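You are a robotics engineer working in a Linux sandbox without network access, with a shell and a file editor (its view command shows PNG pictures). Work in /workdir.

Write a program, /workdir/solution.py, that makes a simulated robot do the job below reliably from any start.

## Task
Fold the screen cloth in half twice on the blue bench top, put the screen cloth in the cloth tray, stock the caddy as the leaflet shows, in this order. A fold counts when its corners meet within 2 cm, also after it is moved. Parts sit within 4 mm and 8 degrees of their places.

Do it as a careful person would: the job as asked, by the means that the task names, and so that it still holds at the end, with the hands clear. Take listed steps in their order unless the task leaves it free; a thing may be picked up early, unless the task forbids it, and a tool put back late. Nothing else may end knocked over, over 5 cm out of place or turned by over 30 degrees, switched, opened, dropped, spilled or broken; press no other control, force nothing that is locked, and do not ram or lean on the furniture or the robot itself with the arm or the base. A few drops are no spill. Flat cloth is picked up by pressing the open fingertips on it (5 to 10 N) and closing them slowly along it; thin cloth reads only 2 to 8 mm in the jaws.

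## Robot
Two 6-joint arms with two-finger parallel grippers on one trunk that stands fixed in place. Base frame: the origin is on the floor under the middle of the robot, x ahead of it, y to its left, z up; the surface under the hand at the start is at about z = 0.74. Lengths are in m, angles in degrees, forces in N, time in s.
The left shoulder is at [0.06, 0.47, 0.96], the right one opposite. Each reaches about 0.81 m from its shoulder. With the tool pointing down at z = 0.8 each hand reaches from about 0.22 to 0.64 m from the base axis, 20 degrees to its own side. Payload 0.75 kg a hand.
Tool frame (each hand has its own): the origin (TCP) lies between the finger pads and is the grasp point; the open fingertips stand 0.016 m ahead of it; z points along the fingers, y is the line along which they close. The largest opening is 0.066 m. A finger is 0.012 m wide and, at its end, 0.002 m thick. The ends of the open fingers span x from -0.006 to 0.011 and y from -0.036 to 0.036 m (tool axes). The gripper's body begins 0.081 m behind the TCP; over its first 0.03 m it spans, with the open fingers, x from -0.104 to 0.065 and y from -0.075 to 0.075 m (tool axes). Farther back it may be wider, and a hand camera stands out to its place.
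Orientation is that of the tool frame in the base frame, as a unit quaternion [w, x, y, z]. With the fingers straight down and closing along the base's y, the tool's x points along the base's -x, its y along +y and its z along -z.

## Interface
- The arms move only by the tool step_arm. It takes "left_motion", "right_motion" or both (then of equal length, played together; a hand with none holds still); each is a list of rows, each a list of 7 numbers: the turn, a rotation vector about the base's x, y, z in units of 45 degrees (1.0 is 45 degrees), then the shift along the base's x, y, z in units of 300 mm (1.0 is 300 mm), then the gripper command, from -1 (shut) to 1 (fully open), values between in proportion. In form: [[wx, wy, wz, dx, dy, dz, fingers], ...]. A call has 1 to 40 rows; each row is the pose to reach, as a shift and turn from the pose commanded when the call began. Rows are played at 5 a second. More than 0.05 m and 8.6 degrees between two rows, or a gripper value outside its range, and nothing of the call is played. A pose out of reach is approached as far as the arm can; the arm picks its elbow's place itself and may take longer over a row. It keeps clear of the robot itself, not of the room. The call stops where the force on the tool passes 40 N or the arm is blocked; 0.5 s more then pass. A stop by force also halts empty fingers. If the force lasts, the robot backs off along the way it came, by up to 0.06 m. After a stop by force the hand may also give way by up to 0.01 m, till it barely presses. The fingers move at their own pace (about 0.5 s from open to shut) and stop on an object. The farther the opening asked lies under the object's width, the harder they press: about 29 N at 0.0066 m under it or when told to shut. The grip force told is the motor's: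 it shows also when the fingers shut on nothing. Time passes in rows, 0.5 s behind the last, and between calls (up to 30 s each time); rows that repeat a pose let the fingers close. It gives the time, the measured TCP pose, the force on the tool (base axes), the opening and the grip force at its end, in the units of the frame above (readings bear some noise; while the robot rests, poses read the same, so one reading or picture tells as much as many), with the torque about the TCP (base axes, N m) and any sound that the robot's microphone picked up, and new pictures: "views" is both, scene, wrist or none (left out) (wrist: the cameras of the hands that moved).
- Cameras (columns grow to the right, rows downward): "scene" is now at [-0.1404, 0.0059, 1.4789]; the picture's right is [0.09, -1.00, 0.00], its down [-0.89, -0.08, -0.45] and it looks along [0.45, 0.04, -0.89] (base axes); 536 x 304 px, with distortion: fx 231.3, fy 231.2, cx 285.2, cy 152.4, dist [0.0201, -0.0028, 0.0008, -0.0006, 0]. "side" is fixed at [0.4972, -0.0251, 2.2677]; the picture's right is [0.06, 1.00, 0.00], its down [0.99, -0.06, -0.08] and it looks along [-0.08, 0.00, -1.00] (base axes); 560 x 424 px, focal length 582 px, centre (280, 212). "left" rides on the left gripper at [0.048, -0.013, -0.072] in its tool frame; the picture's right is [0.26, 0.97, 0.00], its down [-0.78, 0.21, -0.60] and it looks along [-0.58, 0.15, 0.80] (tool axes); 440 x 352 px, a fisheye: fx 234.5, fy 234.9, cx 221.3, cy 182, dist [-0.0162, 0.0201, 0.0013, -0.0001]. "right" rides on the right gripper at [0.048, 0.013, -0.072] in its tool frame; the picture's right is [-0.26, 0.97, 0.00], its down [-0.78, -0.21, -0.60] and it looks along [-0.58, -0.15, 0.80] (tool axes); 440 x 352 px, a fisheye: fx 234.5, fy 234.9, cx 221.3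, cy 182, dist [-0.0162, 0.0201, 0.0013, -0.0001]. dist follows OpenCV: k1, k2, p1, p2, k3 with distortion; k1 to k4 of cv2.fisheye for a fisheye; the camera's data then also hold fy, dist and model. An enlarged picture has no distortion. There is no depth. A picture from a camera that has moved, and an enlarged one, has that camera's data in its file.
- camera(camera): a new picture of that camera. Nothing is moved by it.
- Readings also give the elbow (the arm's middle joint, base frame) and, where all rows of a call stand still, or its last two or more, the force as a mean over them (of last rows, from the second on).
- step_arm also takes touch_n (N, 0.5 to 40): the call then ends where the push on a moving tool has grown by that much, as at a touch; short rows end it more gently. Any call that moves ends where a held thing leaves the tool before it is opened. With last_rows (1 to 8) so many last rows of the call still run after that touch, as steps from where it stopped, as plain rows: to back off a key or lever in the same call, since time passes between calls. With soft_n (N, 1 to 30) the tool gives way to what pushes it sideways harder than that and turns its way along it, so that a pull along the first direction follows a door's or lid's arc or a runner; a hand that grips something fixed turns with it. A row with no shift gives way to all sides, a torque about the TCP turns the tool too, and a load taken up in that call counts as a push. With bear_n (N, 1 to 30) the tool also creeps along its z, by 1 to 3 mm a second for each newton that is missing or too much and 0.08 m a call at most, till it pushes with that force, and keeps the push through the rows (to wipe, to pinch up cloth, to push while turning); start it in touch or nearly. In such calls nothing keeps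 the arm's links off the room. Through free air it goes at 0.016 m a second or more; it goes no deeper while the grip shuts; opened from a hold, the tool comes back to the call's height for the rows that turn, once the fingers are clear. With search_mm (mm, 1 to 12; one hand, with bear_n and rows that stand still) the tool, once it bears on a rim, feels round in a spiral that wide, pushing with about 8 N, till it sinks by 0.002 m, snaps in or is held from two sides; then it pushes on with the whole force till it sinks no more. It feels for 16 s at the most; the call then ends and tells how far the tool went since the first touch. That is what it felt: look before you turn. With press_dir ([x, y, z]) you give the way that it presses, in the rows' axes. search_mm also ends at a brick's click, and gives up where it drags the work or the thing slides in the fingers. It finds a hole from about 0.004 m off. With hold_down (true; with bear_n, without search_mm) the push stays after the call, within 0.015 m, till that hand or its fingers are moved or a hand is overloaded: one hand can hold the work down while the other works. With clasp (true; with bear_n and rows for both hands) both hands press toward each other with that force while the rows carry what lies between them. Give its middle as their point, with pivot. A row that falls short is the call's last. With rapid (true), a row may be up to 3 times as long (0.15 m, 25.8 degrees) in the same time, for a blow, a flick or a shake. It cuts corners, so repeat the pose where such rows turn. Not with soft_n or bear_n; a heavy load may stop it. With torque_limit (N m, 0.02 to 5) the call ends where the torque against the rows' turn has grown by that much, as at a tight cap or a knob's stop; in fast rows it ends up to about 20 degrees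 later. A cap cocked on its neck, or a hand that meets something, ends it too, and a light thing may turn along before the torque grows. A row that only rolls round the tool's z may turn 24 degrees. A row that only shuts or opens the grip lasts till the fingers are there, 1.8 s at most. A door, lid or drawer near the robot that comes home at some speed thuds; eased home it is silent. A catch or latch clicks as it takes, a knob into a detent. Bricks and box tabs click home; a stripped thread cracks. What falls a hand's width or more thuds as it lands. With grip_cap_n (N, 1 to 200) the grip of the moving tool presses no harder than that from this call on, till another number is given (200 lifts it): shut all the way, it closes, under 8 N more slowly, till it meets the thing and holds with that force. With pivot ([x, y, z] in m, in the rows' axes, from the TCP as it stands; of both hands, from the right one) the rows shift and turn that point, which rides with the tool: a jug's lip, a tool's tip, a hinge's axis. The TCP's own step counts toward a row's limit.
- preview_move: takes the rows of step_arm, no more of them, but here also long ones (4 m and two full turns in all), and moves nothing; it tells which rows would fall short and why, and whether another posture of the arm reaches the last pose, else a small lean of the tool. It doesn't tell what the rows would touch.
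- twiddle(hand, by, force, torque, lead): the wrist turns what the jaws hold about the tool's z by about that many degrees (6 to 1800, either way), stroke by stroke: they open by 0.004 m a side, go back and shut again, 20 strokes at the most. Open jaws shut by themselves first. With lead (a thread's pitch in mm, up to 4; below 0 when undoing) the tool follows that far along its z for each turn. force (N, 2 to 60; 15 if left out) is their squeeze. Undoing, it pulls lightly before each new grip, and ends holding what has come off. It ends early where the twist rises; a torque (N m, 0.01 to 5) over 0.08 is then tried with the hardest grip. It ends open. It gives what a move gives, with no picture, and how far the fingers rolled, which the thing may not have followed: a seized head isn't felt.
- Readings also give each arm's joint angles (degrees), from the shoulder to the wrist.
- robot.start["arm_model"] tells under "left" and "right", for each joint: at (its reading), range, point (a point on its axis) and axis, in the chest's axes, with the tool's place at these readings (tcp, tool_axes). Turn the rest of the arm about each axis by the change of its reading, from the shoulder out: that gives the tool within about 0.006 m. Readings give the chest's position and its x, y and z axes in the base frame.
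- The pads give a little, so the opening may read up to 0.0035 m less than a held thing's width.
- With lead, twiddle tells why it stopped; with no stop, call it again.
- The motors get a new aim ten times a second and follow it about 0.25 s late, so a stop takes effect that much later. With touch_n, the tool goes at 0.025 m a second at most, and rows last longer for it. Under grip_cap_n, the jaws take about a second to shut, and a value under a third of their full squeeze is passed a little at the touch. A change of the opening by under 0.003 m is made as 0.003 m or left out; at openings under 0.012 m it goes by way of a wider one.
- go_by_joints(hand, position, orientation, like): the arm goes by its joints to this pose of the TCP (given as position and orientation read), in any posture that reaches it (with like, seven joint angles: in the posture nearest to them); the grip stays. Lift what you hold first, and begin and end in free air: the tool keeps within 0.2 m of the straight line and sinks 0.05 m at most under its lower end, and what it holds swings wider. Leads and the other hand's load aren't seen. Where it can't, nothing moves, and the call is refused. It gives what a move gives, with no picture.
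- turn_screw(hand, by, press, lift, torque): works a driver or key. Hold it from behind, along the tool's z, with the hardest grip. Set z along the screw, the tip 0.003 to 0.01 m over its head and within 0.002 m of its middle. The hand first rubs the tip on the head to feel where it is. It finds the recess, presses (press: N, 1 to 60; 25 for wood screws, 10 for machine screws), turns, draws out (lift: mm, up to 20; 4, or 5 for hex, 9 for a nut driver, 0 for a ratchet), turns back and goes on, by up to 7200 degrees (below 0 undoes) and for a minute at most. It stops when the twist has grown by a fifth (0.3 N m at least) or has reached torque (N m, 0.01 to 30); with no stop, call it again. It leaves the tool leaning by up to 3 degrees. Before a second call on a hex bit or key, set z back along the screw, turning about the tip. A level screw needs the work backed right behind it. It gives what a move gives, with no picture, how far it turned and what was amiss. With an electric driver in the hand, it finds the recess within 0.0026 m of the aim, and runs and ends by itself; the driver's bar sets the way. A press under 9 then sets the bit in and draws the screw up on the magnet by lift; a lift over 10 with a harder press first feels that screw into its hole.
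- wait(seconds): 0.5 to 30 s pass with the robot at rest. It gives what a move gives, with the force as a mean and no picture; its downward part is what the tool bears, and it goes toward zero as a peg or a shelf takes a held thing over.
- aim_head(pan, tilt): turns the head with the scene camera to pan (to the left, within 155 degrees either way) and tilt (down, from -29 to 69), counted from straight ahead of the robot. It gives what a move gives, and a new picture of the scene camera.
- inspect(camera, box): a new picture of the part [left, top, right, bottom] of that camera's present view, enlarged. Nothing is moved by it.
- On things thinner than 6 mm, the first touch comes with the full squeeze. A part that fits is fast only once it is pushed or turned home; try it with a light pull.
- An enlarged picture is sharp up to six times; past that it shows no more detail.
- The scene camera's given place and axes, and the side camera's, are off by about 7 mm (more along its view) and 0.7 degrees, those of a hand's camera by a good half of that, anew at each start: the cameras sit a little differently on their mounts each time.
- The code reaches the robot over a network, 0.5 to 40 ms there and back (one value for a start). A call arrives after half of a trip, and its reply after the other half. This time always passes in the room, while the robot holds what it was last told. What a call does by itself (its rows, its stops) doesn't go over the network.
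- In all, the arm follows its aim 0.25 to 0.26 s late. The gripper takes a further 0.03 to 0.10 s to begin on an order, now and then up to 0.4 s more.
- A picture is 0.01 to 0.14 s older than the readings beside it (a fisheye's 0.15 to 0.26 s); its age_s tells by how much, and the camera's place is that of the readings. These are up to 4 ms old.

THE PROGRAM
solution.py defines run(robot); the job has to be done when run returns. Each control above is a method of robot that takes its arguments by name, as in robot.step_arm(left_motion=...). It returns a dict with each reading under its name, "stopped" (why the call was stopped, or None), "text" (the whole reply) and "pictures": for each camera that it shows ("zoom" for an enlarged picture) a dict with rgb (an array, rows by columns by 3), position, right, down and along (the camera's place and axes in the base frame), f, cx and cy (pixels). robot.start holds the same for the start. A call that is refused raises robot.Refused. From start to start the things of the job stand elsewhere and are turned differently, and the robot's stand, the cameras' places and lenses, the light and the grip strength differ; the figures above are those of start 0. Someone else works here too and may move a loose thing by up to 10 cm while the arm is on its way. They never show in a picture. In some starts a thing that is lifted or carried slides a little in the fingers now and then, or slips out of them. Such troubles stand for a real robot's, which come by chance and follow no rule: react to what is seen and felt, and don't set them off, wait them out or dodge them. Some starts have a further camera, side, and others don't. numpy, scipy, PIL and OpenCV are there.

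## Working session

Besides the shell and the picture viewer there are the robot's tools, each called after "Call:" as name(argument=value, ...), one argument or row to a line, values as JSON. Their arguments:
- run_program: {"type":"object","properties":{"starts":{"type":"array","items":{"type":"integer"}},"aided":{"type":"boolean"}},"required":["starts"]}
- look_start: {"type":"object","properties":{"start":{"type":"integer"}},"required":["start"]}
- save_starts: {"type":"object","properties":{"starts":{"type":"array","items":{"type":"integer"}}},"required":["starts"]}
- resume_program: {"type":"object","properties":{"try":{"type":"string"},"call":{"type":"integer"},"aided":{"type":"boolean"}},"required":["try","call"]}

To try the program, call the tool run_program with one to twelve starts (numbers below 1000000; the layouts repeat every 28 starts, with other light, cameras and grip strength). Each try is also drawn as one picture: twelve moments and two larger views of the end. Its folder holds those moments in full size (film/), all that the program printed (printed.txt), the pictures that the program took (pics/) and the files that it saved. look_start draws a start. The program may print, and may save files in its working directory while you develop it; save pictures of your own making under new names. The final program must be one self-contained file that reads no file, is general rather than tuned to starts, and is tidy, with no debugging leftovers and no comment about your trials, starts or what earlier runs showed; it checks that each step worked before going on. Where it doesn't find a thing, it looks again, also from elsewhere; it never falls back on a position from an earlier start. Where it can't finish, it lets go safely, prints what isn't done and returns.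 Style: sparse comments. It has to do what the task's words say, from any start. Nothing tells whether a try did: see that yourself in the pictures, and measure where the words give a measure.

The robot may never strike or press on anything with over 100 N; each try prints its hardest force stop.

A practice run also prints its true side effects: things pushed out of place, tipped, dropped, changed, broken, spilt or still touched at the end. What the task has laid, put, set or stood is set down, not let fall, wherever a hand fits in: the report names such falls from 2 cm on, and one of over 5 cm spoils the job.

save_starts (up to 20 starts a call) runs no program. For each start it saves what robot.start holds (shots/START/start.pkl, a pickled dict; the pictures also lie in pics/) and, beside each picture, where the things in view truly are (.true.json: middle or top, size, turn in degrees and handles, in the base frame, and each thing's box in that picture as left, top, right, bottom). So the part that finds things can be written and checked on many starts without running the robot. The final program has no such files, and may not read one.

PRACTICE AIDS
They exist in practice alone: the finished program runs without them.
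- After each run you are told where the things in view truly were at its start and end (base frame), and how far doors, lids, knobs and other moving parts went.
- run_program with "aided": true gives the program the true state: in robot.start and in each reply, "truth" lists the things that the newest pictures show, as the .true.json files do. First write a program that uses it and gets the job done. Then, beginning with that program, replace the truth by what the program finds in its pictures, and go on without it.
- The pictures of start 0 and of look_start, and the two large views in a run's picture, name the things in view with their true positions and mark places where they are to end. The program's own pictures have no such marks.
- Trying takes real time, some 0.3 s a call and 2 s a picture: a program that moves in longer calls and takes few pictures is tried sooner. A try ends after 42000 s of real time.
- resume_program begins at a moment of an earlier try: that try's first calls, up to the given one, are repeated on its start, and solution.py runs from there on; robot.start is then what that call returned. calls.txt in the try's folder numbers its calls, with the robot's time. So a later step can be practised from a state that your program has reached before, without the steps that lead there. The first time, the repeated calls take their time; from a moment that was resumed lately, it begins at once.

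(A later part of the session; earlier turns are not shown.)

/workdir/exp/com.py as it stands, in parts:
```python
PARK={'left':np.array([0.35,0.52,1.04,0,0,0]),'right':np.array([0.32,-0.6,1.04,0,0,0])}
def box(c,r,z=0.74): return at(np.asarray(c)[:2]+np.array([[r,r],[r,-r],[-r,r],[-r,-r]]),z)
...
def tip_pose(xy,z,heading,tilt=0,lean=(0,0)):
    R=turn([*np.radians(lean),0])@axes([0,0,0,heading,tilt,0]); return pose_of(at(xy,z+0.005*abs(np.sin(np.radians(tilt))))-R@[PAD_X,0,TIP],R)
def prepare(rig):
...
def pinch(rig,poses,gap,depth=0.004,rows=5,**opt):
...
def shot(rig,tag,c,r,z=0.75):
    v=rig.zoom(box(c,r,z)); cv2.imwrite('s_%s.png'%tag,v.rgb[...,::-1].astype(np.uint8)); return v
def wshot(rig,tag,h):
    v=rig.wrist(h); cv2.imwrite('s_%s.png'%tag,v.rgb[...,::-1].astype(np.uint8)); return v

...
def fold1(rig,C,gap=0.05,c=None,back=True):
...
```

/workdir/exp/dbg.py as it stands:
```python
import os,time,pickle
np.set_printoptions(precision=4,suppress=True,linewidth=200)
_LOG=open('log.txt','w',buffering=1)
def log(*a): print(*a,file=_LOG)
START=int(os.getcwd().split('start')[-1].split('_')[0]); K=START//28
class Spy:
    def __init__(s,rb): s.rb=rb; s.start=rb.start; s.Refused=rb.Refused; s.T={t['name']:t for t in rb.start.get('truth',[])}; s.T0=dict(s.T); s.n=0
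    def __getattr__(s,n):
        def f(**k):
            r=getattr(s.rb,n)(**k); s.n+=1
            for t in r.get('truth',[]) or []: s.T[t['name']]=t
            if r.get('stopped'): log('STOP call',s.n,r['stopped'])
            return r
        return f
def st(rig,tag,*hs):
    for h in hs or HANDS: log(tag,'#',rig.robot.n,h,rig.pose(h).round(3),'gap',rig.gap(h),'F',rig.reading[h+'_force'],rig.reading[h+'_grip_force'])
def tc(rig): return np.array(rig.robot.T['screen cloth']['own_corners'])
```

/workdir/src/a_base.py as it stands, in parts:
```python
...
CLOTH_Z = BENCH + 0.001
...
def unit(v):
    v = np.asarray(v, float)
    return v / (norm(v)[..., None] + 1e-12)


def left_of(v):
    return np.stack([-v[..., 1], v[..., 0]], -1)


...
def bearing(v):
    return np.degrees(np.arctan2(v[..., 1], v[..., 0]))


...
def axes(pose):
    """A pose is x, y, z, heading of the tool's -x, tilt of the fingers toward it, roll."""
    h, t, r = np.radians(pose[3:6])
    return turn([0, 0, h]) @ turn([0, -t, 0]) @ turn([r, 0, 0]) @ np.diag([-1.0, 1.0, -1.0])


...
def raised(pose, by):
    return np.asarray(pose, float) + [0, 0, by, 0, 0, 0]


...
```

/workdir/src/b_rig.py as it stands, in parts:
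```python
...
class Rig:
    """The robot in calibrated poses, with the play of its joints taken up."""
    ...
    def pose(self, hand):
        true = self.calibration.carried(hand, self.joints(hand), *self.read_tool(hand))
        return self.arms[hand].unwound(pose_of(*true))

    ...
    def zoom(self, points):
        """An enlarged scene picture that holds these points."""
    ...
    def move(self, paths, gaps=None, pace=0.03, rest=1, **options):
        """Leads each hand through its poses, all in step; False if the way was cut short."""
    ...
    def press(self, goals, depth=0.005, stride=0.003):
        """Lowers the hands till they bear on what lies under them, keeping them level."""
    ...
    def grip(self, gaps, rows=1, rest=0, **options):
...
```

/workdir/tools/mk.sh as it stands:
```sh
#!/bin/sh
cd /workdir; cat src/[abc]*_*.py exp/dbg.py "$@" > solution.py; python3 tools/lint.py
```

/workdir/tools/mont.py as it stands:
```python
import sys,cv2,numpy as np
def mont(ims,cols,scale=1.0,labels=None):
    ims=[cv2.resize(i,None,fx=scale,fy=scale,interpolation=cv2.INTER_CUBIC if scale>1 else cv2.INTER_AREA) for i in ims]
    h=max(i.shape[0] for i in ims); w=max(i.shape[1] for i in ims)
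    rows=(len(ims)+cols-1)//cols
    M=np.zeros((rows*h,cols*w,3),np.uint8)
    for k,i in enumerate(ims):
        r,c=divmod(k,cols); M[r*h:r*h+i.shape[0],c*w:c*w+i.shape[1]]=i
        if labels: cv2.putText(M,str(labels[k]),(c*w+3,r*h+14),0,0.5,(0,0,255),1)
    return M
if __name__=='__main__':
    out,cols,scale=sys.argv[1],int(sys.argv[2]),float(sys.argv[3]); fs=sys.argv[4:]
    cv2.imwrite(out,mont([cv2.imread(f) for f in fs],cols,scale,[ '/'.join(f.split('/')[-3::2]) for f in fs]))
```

View /workdir/v/a.png

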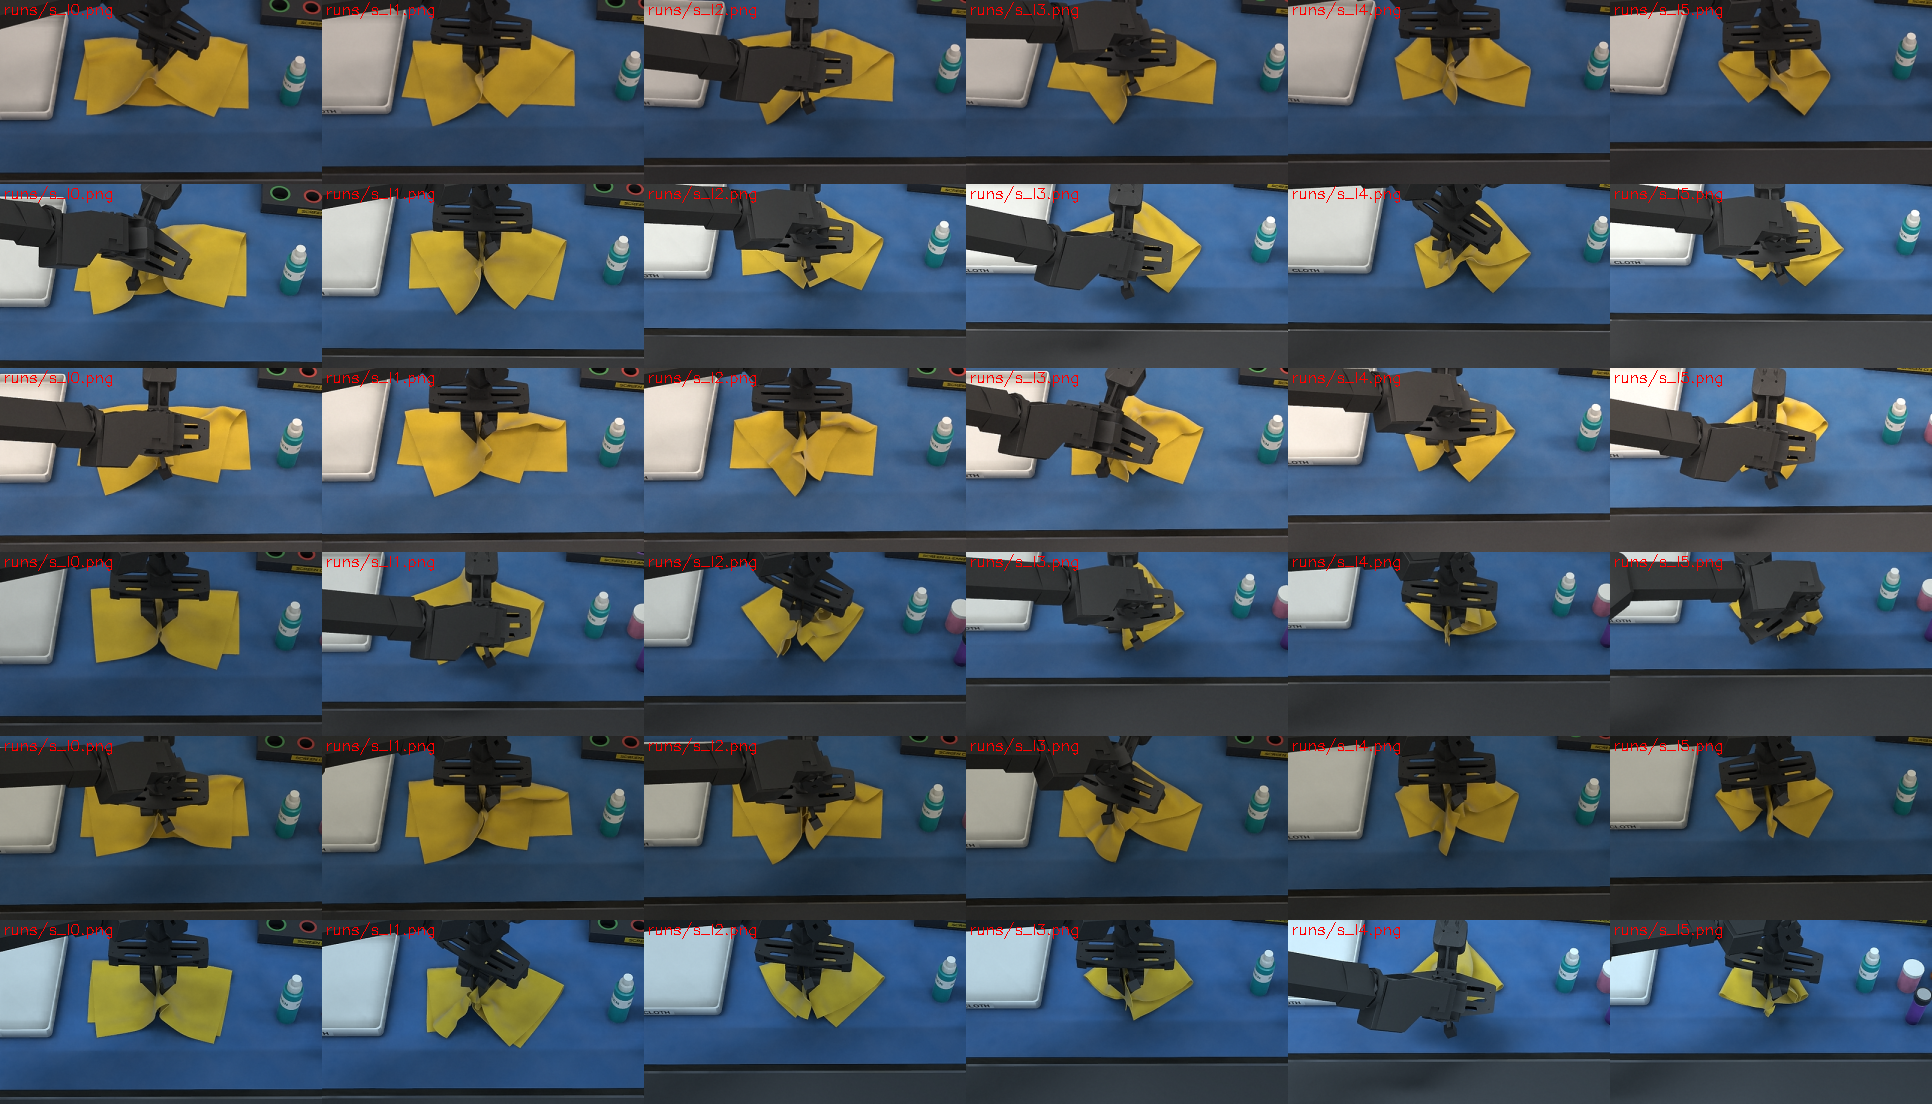

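```bash
cd /workdir
cat > exp/e11.py <<'EOF'
def run(robot):
    rng=np.random.default_rng(START); h='left'
    rig=Rig(Spy(robot)); t0=time.time()
    scene,C=prepare(rig); D=(C-tc(rig)[:,:2]).mean(0)
    if K>=4: C=C+unit(C[3]-C[0])*-0.010
    fold1(rig,C,c=np.array([0.40,0.04]),back=False)
    rig.move({'right':[rig.pose('right')+[0,-0.2,0.1,0,0,0],PARK['right']]},pace=0.04)
    for it in range(10 if K<2 else 5):
        T=tc(rig); Q=T[:,:2]+D; A,B=(Q[0]+Q[3])/2,(Q[1]+Q[2])/2; u=unit(B-A); v=left_of(u)
        if K<2:
            gap=0.064; depth=rng.choice([0.002,0.006,0.012]); rows=int(rng.choice([1,8,20])); tl=rng.choice([0,0,12]); ins=rng.choice([0.010,0.02,0.04])
            pt=max(((Q[0]+Q[1])/2,(Q[3]+Q[2])/2),key=lambda p:p@v)+v*ins+u*rng.uniform(-0.03,0.03)
            P={h:tip_pose(pt,CLOTH_Z+0.002,bearing(v),tl)}
            rig.move({h:raised(P[h],0.04)},{h:gap}); rig.move({h:raised(P[h],0.007)},pace=0.012); rig.press(P,depth); fz=rig.reading['left_force'][2]; e=rig.pose(h)-P[h]
            rig.grip({h:0.014},rows=rows,rest=1); g1=rig.gap(h); shot(rig,'l%d'%it,pt,0.09); mv=((tc(rig)-T)[:,:2]@u*1000).round()
            rig.grip({h:gap},rows=rows,rest=1); rig.move({h:raised(P[h],0.04)},pace=0.012); rig.zoom(box(pt,0.17)); back=((tc(rig)-T)[:,:2]@u*1000).round()
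            log('R d',depth,'rows',rows,'tl',tl,'ins',ins,'Fz',fz,'z %.1f roll %.1f'%(e[2]*1000,e[5]),'g',g1,'mv',mv[[0,1]],mv[[3,2]],'back',back)
        else:
            gap=0.05; depth=0.005; ro=[0,2,4,2,6][it] if K<4 else [0,1,2,0,1][it]; k=[0.5,0.2,0.8,0.35,0.65][it]
            top,low=Q[0]+(Q[1]-Q[0])*k,Q[3]+(Q[2]-Q[3])*k; edge=min(top,low,key=lambda p:p@v); stag=(top-low)@v
            pt=edge+v*(gap/2+(-0.006 if K<4 else 0.005))
            p=tip_pose(pt,CLOTH_Z+0.002,bearing(u)); p[5]=ro; P={h:p}
            rig.move({h:raised(p,0.08)},{h:gap}); pinch(rig,P,gap,depth,6); g1=rig.gap(h); e=rig.pose(h)-p; fz=rig.reading['left_force'][2]
            rig.move({h:raised(p,0.035)},pace=0.012); g2=rig.gap(h); shot(rig,'l%d'%it,pt,0.07); wshot(rig,'w%d'%it,h)
            log('R ro',ro,'stag %.0f'%(stag*1000),'low side',(axes(p)[:,1]*-np.sign(axes(p)[2,1]))[:2]@v,'Fz',fz,'z %.1f roll %.1f'%(e[2]*1000,e[5]),'g',g1,g2)
            rig.move({h:raised(p,0.005)},pace=0.012); rig.press(P,0.002); rig.grip({h:gap},rows=4,grip_cap_n=200)
            rig.move({h:raised(p,0.05)},pace=0.012); rig.zoom(box(pt,0.17))
    print(time.time()-t0)
EOF
tools/mk.sh exp/com.py exp/e11.py
```

```text
(no output)
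```

Call:
run_program(
  starts=[22,50,78,106,134,162],
  aided=true,
)

```text
start 22: the program ran to its end; ended at 232 s after 153 calls; force stops 0; side effects: none; picture: runs/016_start22/film.png
truly, at the start (base frame, m): screen cloth middle [0.412, 0.011, 0.741], its own corners [[0.261, 0.159, 0.741], [0.263, -0.139, 0.741], [0.562, -0.132, 0.742], [0.558, 0.157, 0.741]], 99% lying open; blue bench top top [0.585, -0.025, 0.74], turned -90.0 degrees; cloth tray inside top [0.435, 0.31, 0.744], turned -90.0 degrees; cleaning caddy middle [0.577, -0.285, 0.754], turned -97.0 degrees; solvent bottle middle [0.511, -0.472, 0.793], turned 170.0 degrees; screen spray middle [0.366, -0.189, 0.794], turned -3.0 degrees; finger cot tube middle [0.316, -0.332, 0.775], turned 171.0 degrees; air blower middle [0.382, -0.337, 0.794], turned 148.0 degrees; swab tube middle [0.463, -0.348, 0.783], turned 85.0 degrees; lens brush middle [0.312, -0.475, 0.78], turned 7.0 degrees; inspection torch middle [0.297, -0.263, 0.782], turned -175.0 degrees; sticker tub middle [0.367, -0.267, 0.769], turned 161.0 degrees; cloth tray middle [0.435, 0.31, 0.752], turned -90.0 degrees
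truly, at the end (base frame, m): screen cloth middle [0.385, 0.048, 0.748], its own corners [[0.287, 0.108, 0.741], [0.28, -0.002, 0.741], [0.292, -0.018, 0.741], [0.318, 0.12, 0.741]], 40% lying open; blue bench top top [0.585, -0.025, 0.74], turned -90.0 degrees; cloth tray inside top [0.435, 0.31, 0.744], turned -90.0 degrees; cleaning caddy middle [0.577, -0.285, 0.754], turned -97.0 degrees; solvent bottle middle [0.511, -0.472, 0.793], turned 170.0 degrees; screen spray middle [0.366, -0.189, 0.794], turned -3.0 degrees; finger cot tube middle [0.316, -0.332, 0.775], turned 171.0 degrees; air blower middle [0.382, -0.337, 0.794], turned 148.0 degrees; swab tube middle [0.463, -0.348, 0.783], turned 85.0 degrees; lens brush middle [0.312, -0.475, 0.78], turned 7.0 degrees; inspection torch middle [0.297, -0.263, 0.782], turned -175.0 degrees; sticker tub middle [0.367, -0.267, 0.769], turned 161.0 degrees; cloth tray middle [0.435, 0.31, 0.752], turned -90.0 degrees
fold1 03:[-7. -2. -1.] 12:[-7. -2.  0.] 01:[ 17. 297.   0.] 32:[ 17. 297.   1.]
636.3405563831329

start 50: the program ran to its end; ended at 192 s after 142 calls; force stops 0; side effects: none; picture: runs/016_start50/film.png
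truly, at the start (base frame, m): screen cloth middle [0.412, 0.011, 0.741], its own corners [[0.261, 0.159, 0.741], [0.263, -0.139, 0.741], [0.562, -0.132, 0.742], [0.558, 0.157, 0.741]], 99% lying open; blue bench top top [0.585, -0.025, 0.74], turned -90.0 degrees; cloth tray inside top [0.435, 0.31, 0.744], turned -90.0 degrees; cleaning caddy middle [0.577, -0.285, 0.754], turned -97.0 degrees; solvent bottle middle [0.511, -0.472, 0.793], turned 170.0 degrees; screen spray middle [0.366, -0.189, 0.794], turned -3.0 degrees; finger cot tube middle [0.316, -0.332, 0.775], turned 171.0 degrees; air blower middle [0.382, -0.337, 0.794], turned 148.0 degrees; swab tube middle [0.463, -0.348, 0.783], turned 85.0 degrees; lens brush middle [0.312, -0.475, 0.78], turned 7.0 degrees; inspection torch middle [0.297, -0.263, 0.782], turned -175.0 degrees; sticker tub middle [0.367, -0.267, 0.769], turned 161.0 degrees; cloth tray middle [0.435, 0.31, 0.752], turned -90.0 degrees; leaflet middle [0.811, -0.232, 0.873], turned -87.0 degrees
truly, at the end (base frame, m): screen cloth middle [0.409, 0.05, 0.745], its own corners [[0.316, 0.144, 0.741], [0.319, -0.023, 0.742], [0.326, -0.045, 0.741], [0.334, 0.159, 0.742]], 42% lying open; blue bench top top [0.585, -0.025, 0.74], turned -90.0 degrees; cloth tray inside top [0.435, 0.31, 0.744], turned -90.0 degrees; cleaning caddy middle [0.577, -0.285, 0.754], turned -97.0 degrees; solvent bottle middle [0.511, -0.472, 0.793], turned 170.0 degrees; screen spray middle [0.366, -0.189, 0.794], turned -3.0 degrees; finger cot tube middle [0.316, -0.332, 0.775], turned 171.0 degrees; air blower middle [0.382, -0.337, 0.794], turned 148.0 degrees; swab tube middle [0.463, -0.348, 0.783], turned 85.0 degrees; lens brush middle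 [0.312, -0.475, 0.78], turned 7.0 degrees; inspection torch middle [0.297, -0.263, 0.782], turned -175.0 degrees; sticker tub middle [0.367, -0.267, 0.769], turned 161.0 degrees; cloth tray middle [0.435, 0.31, 0.752], turned -90.0 degrees
fold1 03:[-10.   3.   1.] 12:[-8.  1.  2.] 01:[  4. 298.  -1.] 32:[  6. 296.   0.]
471.38688588142395

start 78: the program ran to its end; ended at 150 s after 119 calls; force stops 0; side effects: none; picture: runs/016_start78/film.png
truly, at the start (base frame, m): screen cloth middle [0.412, 0.011, 0.741], its own corners [[0.261, 0.159, 0.741], [0.263, -0.139, 0.741], [0.562, -0.132, 0.742], [0.558, 0.157, 0.741]], 99% lying open; blue bench top top [0.585, -0.025, 0.74], turned -90.0 degrees; cloth tray inside top [0.435, 0.31, 0.744], turned -90.0 degrees; cleaning caddy middle [0.577, -0.285, 0.754], turned -97.0 degrees; solvent bottle middle [0.511, -0.472, 0.793], turned 170.0 degrees; screen spray middle [0.366, -0.189, 0.794], turned -3.0 degrees; finger cot tube middle [0.316, -0.332, 0.775], turned 171.0 degrees; air blower middle [0.382, -0.337, 0.794], turned 148.0 degrees; swab tube middle [0.463, -0.348, 0.783], turned 85.0 degrees; lens brush middle [0.312, -0.475, 0.78], turned 7.0 degrees; inspection torch middle [0.297, -0.263, 0.782], turned -175.0 degrees; sticker tub middle [0.367, -0.267, 0.769], turned 161.0 degrees; cloth tray middle [0.435, 0.31, 0.752], turned -90.0 degrees
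truly, at the end (base frame, m): screen cloth middle [0.386, 0.033, 0.745], its own corners [[0.276, 0.139, 0.741], [0.301, -0.1, 0.741], [0.362, -0.119, 0.741], [0.327, 0.167, 0.742]], 51% lying open; blue bench top top [0.585, -0.025, 0.74], turned -90.0 degrees; cloth tray inside top [0.435, 0.31, 0.744], turned -90.0 degrees; cleaning caddy middle [0.577, -0.285, 0.754], turned -97.0 degrees; solvent bottle middle [0.511, -0.472, 0.793], turned 170.0 degrees; screen spray middle [0.366, -0.189, 0.794], turned -3.0 degrees; finger cot tube middle [0.316, -0.332, 0.775], turned 171.0 degrees; air blower middle [0.382, -0.337, 0.794], turned 148.0 degrees; swab tube middle [0.463, -0.348, 0.783], turned 85.0 degrees; lens brush middle [0.312, -0.475, 0.78], turned 7.0 degrees; inspection torch middle [0.297, -0.263, 0.782], turned -175.0 degrees; sticker tub middle [0.367, -0.267, 0.769], turned 161.0 degrees; cloth tray middle [0.435, 0.31, 0.752], turned -90.0 degrees
fold1 03:[-6.  3.  1.] 12:[-10.   2.   2.] 01:[  4. 298.  -1.] 32:[  0. 297.   0.]
334.6610608100891

start 106: the program ran to its end; ended at 157 s after 121 calls; force stops 1, the hardest at 40 N; side effects: none; picture: runs/016_start106/film.png
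truly, at the start (base frame, m): screen cloth middle [0.412, 0.011, 0.741], its own corners [[0.261, 0.159, 0.741], [0.263, -0.139, 0.741], [0.562, -0.132, 0.742], [0.558, 0.157, 0.741]], 99% lying open; blue bench top top [0.585, -0.025, 0.74], turned -90.0 degrees; cloth tray inside top [0.435, 0.31, 0.744], turned -90.0 degrees; cleaning caddy middle [0.577, -0.285, 0.754], turned -97.0 degrees; solvent bottle middle [0.511, -0.472, 0.793], turned 170.0 degrees; screen spray middle [0.366, -0.189, 0.794], turned -3.0 degrees; finger cot tube middle [0.316, -0.332, 0.775], turned 171.0 degrees; air blower middle [0.382, -0.336, 0.794], turned 148.0 degrees; swab tube middle [0.463, -0.348, 0.783], turned 85.0 degrees; lens brush middle [0.313, -0.475, 0.78], turned 7.0 degrees; inspection torch middle [0.297, -0.263, 0.782], turned -175.0 degrees; sticker tub middle [0.367, -0.267, 0.769], turned 161.0 degrees; cloth tray middle [0.435, 0.31, 0.752], turned -90.0 degrees
truly, at the end (base frame, m): screen cloth middle [0.359, 0.043, 0.745], its own corners [[0.243, 0.157, 0.741], [0.286, -0.091, 0.741], [0.333, -0.106, 0.741], [0.29, 0.179, 0.741]], 49% lying open; blue bench top top [0.585, -0.025, 0.74], turned -90.0 degrees; cloth tray inside top [0.435, 0.31, 0.744], turned -90.0 degrees; cleaning caddy middle [0.577, -0.285, 0.754], turned -97.0 degrees; solvent bottle middle [0.511, -0.472, 0.793], turned 170.0 degrees; screen spray middle [0.366, -0.189, 0.794], turned -3.0 degrees; finger cot tube middle [0.316, -0.332, 0.775], turned 171.0 degrees; air blower middle [0.382, -0.336, 0.794], turned 148.0 degrees; swab tube middle [0.463, -0.348, 0.783], turned 85.0 degrees; lens brush middle [0.313, -0.475, 0.78], turned 7.0 degrees; inspection torch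 middle [0.297, -0.263, 0.782], turned -175.0 degrees; sticker tub middle [0.367, -0.267, 0.769], turned 161.0 degrees; cloth tray middle [0.435, 0.31, 0.752], turned -90.0 degrees
fold1 03:[-7.  3.  1.] 12:[-5.  0.  2.] 01:[ -5. 298.  -1.] 32:[ -3. 295.   0.]
340.08679485321045

start 134: the program ran to its end; ended at 158 s after 126 calls; force stops 0; side effects: none; picture: runs/016_start134/film.png
truly, at the start (base frame, m): screen cloth middle [0.412, 0.011, 0.741], its own corners [[0.261, 0.159, 0.741], [0.263, -0.139, 0.741], [0.562, -0.132, 0.742], [0.558, 0.157, 0.741]], 99% lying open; blue bench top top [0.585, -0.025, 0.74], turned -90.0 degrees; cloth tray inside top [0.435, 0.31, 0.744], turned -90.0 degrees; cleaning caddy middle [0.577, -0.285, 0.754], turned -97.0 degrees; solvent bottle middle [0.511, -0.472, 0.793], turned 170.0 degrees; screen spray middle [0.366, -0.189, 0.794], turned -3.0 degrees; finger cot tube middle [0.316, -0.332, 0.775], turned 171.0 degrees; air blower middle [0.382, -0.336, 0.794], turned 148.0 degrees; swab tube middle [0.463, -0.348, 0.783], turned 85.0 degrees; lens brush middle [0.313, -0.475, 0.78], turned 7.0 degrees; inspection torch middle [0.297, -0.263, 0.782], turned -175.0 degrees; sticker tub middle [0.367, -0.267, 0.769], turned 161.0 degrees; cloth tray middle [0.435, 0.31, 0.752], turned -90.0 degrees
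truly, at the end (base frame, m): screen cloth middle [0.399, 0.033, 0.744], its own corners [[0.325, 0.178, 0.741], [0.312, -0.08, 0.741], [0.336, -0.115, 0.741], [0.323, 0.163, 0.741]], 47% lying open; blue bench top top [0.585, -0.025, 0.74], turned -90.0 degrees; cloth tray inside top [0.435, 0.31, 0.744], turned -90.0 degrees; cleaning caddy middle [0.577, -0.285, 0.754], turned -97.0 degrees; solvent bottle middle [0.511, -0.472, 0.793], turned 170.0 degrees; screen spray middle [0.366, -0.189, 0.794], turned -3.0 degrees; finger cot tube middle [0.316, -0.332, 0.775], turned 171.0 degrees; air blower middle [0.382, -0.336, 0.794], turned 148.0 degrees; swab tube middle [0.463, -0.348, 0.783], turned 85.0 degrees; lens brush middle [0.313, -0.475, 0.78], turned 7.0 degrees; inspection torch middle [0.297, -0.263, 0.782], turned -175.0 degrees; sticker tub middle [0.367, -0.267, 0.769], turned 161.0 degrees; cloth tray middle [0.435, 0.31, 0.752], turned -90.0 degrees
fold1 03:[24. 13.  1.] 12:[ 1. 11.  2.] 01:[  0. 298.   0.] 32:[-23. 296.   1.]
380.44765043258667

start 162: the program ran to its end; ended at 166 s after 125 calls; force stops 0; side effects: none; picture: runs/016_start162/film.png
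truly, at the start (base frame, m): screen cloth middle [0.412, 0.011, 0.741], its own corners [[0.261, 0.159, 0.741], [0.263, -0.139, 0.741], [0.562, -0.132, 0.742], [0.558, 0.157, 0.741]], 99% lying open; blue bench top top [0.585, -0.025, 0.74], turned -90.0 degrees; cloth tray inside top [0.435, 0.31, 0.744], turned -90.0 degrees; cleaning caddy middle [0.577, -0.285, 0.754], turned -97.0 degrees; solvent bottle middle [0.511, -0.472, 0.793], turned 170.0 degrees; screen spray middle [0.366, -0.189, 0.794], turned -3.0 degrees; finger cot tube middle [0.316, -0.332, 0.775], turned 171.0 degrees; air blower middle [0.382, -0.337, 0.794], turned 148.0 degrees; swab tube middle [0.463, -0.348, 0.783], turned 85.0 degrees; lens brush middle [0.312, -0.475, 0.78], turned 7.0 degrees; inspection torch middle [0.297, -0.263, 0.782], turned -175.0 degrees; sticker tub middle [0.367, -0.267, 0.769], turned 161.0 degrees; cloth tray middle [0.435, 0.31, 0.752], turned -90.0 degrees
truly, at the end (base frame, m): screen cloth middle [0.396, 0.039, 0.744], its own corners [[0.33, 0.175, 0.743], [0.318, -0.085, 0.743], [0.308, -0.088, 0.741], [0.329, 0.177, 0.741]], 47% lying open; blue bench top top [0.585, -0.025, 0.74], turned -90.0 degrees; cloth tray inside top [0.435, 0.31, 0.744], turned -90.0 degrees; cleaning caddy middle [0.577, -0.285, 0.754], turned -97.0 degrees; solvent bottle middle [0.511, -0.472, 0.793], turned 170.0 degrees; screen spray middle [0.366, -0.189, 0.794], turned -3.0 degrees; finger cot tube middle [0.316, -0.332, 0.775], turned 171.0 degrees; air blower middle [0.382, -0.337, 0.794], turned 148.0 degrees; swab tube middle [0.463, -0.348, 0.783], turned 85.0 degrees; lens brush middle [0.312, -0.475, 0.78], turned 7.0 degrees; inspection torch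 middle [0.297, -0.263, 0.782], turned -175.0 degrees; sticker tub middle [0.367, -0.267, 0.769], turned 161.0 degrees; cloth tray middle [0.435, 0.31, 0.752], turned -90.0 degrees
fold1 03:[13.  3.  1.] 12:[20.  0.  2.] 01:[  0. 297.   0.] 32:[  7. 294.   1.]
376.11366295814514
```

```bash
cd /workdir && grep "^R " runs/016_*/log.txt | sed 's/runs.016_start//; s/.log.txt:R//; s/  */ /g' | cut -c1-150; grep -h STOP runs/016_*/log.txt | cut -c1-80|head -8;  python3 tools/mont.py v/a.png 5 0.7 runs/016_start{78,106,134,162}/s_l{0,1,2,3,4}.png runs/016_start{78,134}/s_w{0,1,2,3,4}.png
```

```text
106 ro 0 stag -6 low side 0.0 Fz 8.6 z -0.3 roll 0.2 g 0.0083 0.0079
106 ro 2 stag -15 low side -0.9993908270155012 Fz 15.0 z -0.2 roll 1.2 g 0.0077 0.0027
106 ro 4 stag -17 low side -0.9975640502562532 Fz 10.4 z 0.3 roll 0.1 g 0.0072 0.0023
106 ro 2 stag -27 low side -0.9993908270155056 Fz 12.1 z 0.0 roll 0.4 g 0.0074 0.0025
106 ro 6 stag -42 low side -0.9945218953647329 Fz 6.4 z 0.1 roll 0.2 g 0.0029 0.0027
134 ro 0 stag 13 low side 0.0 Fz 11.1 z -0.7 roll 0.4 g 0.0121 0.0095
134 ro 1 stag 2 low side -0.9998476951528736 Fz 11.0 z -0.2 roll 0.3 g 0.0022 0.0022
134 ro 2 stag -11 low side -0.9993908270156174 Fz 6.6 z 0.9 roll -0.1 g 0.0023 0.0023
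134 ro 0 stag -4 low side 0.0 Fz 15.2 z -0.3 roll -0.1 g 0.0023 0.0022
134 ro 1 stag -21 low side -0.9998476951528584 Fz 13.7 z -0.3 roll 0.8 g 0.0074 0.0031
162 ro 0 stag 16 low side 0.0 Fz 11.8 z 0.7 roll 0.2 g 0.0046 0.0046
162 ro 1 stag 13 low side -0.999847695152809 Fz 15.0 z -0.1 roll -0.0 g 0.0097 0.0023
162 ro 2 stag 15 low side -0.9993908270153746 Fz 9.2 z 1.1 roll -0.3 g 0.0097 0.0021
162 ro 0 stag 6 low side 0.0 Fz 11.1 z 0.3 roll 0.5 g 0.0118 0.0107
162 ro 1 stag 6 low side -0.999847695152729 Fz 9.6 z 0.8 roll 0.2 g 0.0067 0.0055
22 d 0.012 rows 8 tl 0 ins 0.01 Fz 19.1 z 0.8 roll -0.2 g 0.026 mv [ 37. -21.] [ 25. -17.] back [ 13. -18. -16. 11.]
22 d 0.002 rows 8 tl 0 ins 0.02 Fz 5.7 z 1.7 roll -0.3 g 0.0137 mv [ 18. -38.] [11. -4.] back [18. -2. -1. 11.]
22 d 0.002 rows 20 tl 0 ins 0.04 Fz 11.0 z 0.5 roll -0.3 g 0.0546 mv [5. 0.] [4. 0.] back [ 8. -13. -9. 15.]
22 d 0.002 rows 8 tl 0 ins 0.02 Fz 6.4 z 1.9 roll -0.2 g 0.0137 mv [ 26. -40.] [ 21. -29.] back [ 6. -18. -28. 18.]
22 d 0.006 rows 8 tl 12 ins 0.01 Fz 11.1 z 0.8 roll -0.3 g 0.014 mv [ 30. -26.] [0. 1.] back [ 2. -1. 1. -1.]
22 d 0.006 rows 20 tl 0 ins 0.02 Fz 13.9 z 1.1 roll -0.3 g 0.0132 mv [ 35. -28.] [ 14. -16.] back [ 9. -12. -12. -11.]
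22 d 0.006 rows 8 tl 0 ins 0.04 Fz 8.2 z 1.2 roll -0.3 g 0.0137 mv [ 39. -28.] [ 33. -12.] back [10. -6. 3. 7.]
22 d 0.006 rows 1 tl 0 ins 0.01 Fz 11.9 z 1.4 roll -0.3 g 0.0123 mv [ 31. -26.] [ 8. -8.] back [ 2. 1. 15. 5.]
22 d 0.006 rows 20 tl 12 ins 0.02 Fz 10.5 z 3.9 roll -0.1 g 0.014 mv [ 6. -30.] [ -3. -24.] back [ 3. -28. -24. -4.]
22 d 0.002 rows 8 tl 12 ins 0.04 Fz 6.9 z 1.7 roll -0.3 g 0.0134 mv [ 34. -31.] [ 32. -24.] back [ 12. -6. -14. 20.]
50 d 0.012 rows 20 tl 12 ins 0.04 Fz 21.0 z 1.3 roll -0.2 g 0.0154 mv [ 29. -39.] [ 18. -25.] back [ 7. -19. -17. -1.]
50 d 0.002 rows 20 tl 12 ins 0.01 Fz 6.4 z 2.8 roll -0.3 g 0.0132 mv [ 26. -24.] [13. -7.] back [ 5. -19. -4. 7.]
50 d 0.012 rows 1 tl 12 ins 0.02 Fz 18.0 z 2.0 roll -0.0 g 0.0124 mv [38. -1.] [17. 0.] back [ 7. 10. 0. -5.]
50 d 0.006 rows 1 tl 12 ins 0.04 Fz 15.9 z 1.4 roll -0.3 g 0.0148 mv [ 37. -24.] [16. -5.] back [ 15. -17. -1. 11.]
50 d 0.002 rows 1 tl 0 ins 0.01 Fz 4.8 z 3.2 roll -0.0 g 0.0126 mv [ 24. -16.] [ -1. -19.] back [ -2. -14. -19. -7.]
50 d 0.002 rows 20 tl 0 ins 0.02 Fz 10.2 z 5.1 roll -0.1 g 0.014 mv [ 25. -27.] [ 21. -17.] back [ 17. -17. -13. 18.]
50 d 0.006 rows 1 tl 12 ins 0.02 Fz 13.9 z 3.5 roll -0.3 g 0.0132 mv [ 15. -37.] [ 0. -17.] back [-6. -3. 6. -4.]
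50 d 0.006 rows 8 tl 12 ins 0.04 Fz 9.6 z 3.4 roll -0.2 g 0.0122 mv [6. 4.] [-8. 2.] back [6. 3. 2. 0.]
50 d 0.006 rows 1 tl 12 ins 0.01 Fz 12.6 z 2.1 roll -0.3 g 0.0124 mv [ 34. -21.] [ 27. -16.] back [ 0. -0. -8. 4.]
50 d 0.002 rows 1 tl 0 ins 0.04 Fz 4.5 z 4.7 roll 0.1 g 0.0136 mv [ 30. -32.] [ 5. -13.] back [ -3. -9. -10. 5.]
78 ro 0 stag -8 low side 0.0 Fz 13.6 z 1.7 roll 0.8 g 0.0104 0.0091
78 ro 2 stag -22 low side -0.9993908270155647 Fz 12.4 z 2.1 roll 0.2 g 0.0024 0.0022
78 ro 4 stag -39 low side -0.9975640502560255 Fz 7.5 z 1.7 roll 0.3 g 0.0024 0.0022
78 ro 2 stag -41 low side -0.9993908270151416 Fz 15.5 z 2.1 roll 0.6 g 0.0021 0.002
78 ro 6 stag -57 low side -0.9945218953645153 Fz 11.9 z 1.7 roll 0.2 g 0.0018 0.0017
STOP call 106 stopped in row 4 (left hand): the force on the tool passed its lim
STOP call 35 stopped in row 6 (left hand): the held thing left the tool; the com
STOP call 58 stopped in row 3 (left hand): the held thing left the tool; the com
STOP call 137 stopped in row 21 (left hand): the held thing left the tool; the c
STOP call 58 stopped in row 2 (left hand): the held thing left the tool; the com
STOP call 70 stopped in row 1 (left hand): the held thing left the tool; the com
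STOP call 105 stopped in row 2 (left hand): the held thing left the tool; the co
STOP call 138 stopped in row 2 (left hand): the held thing left the tool; the co
```

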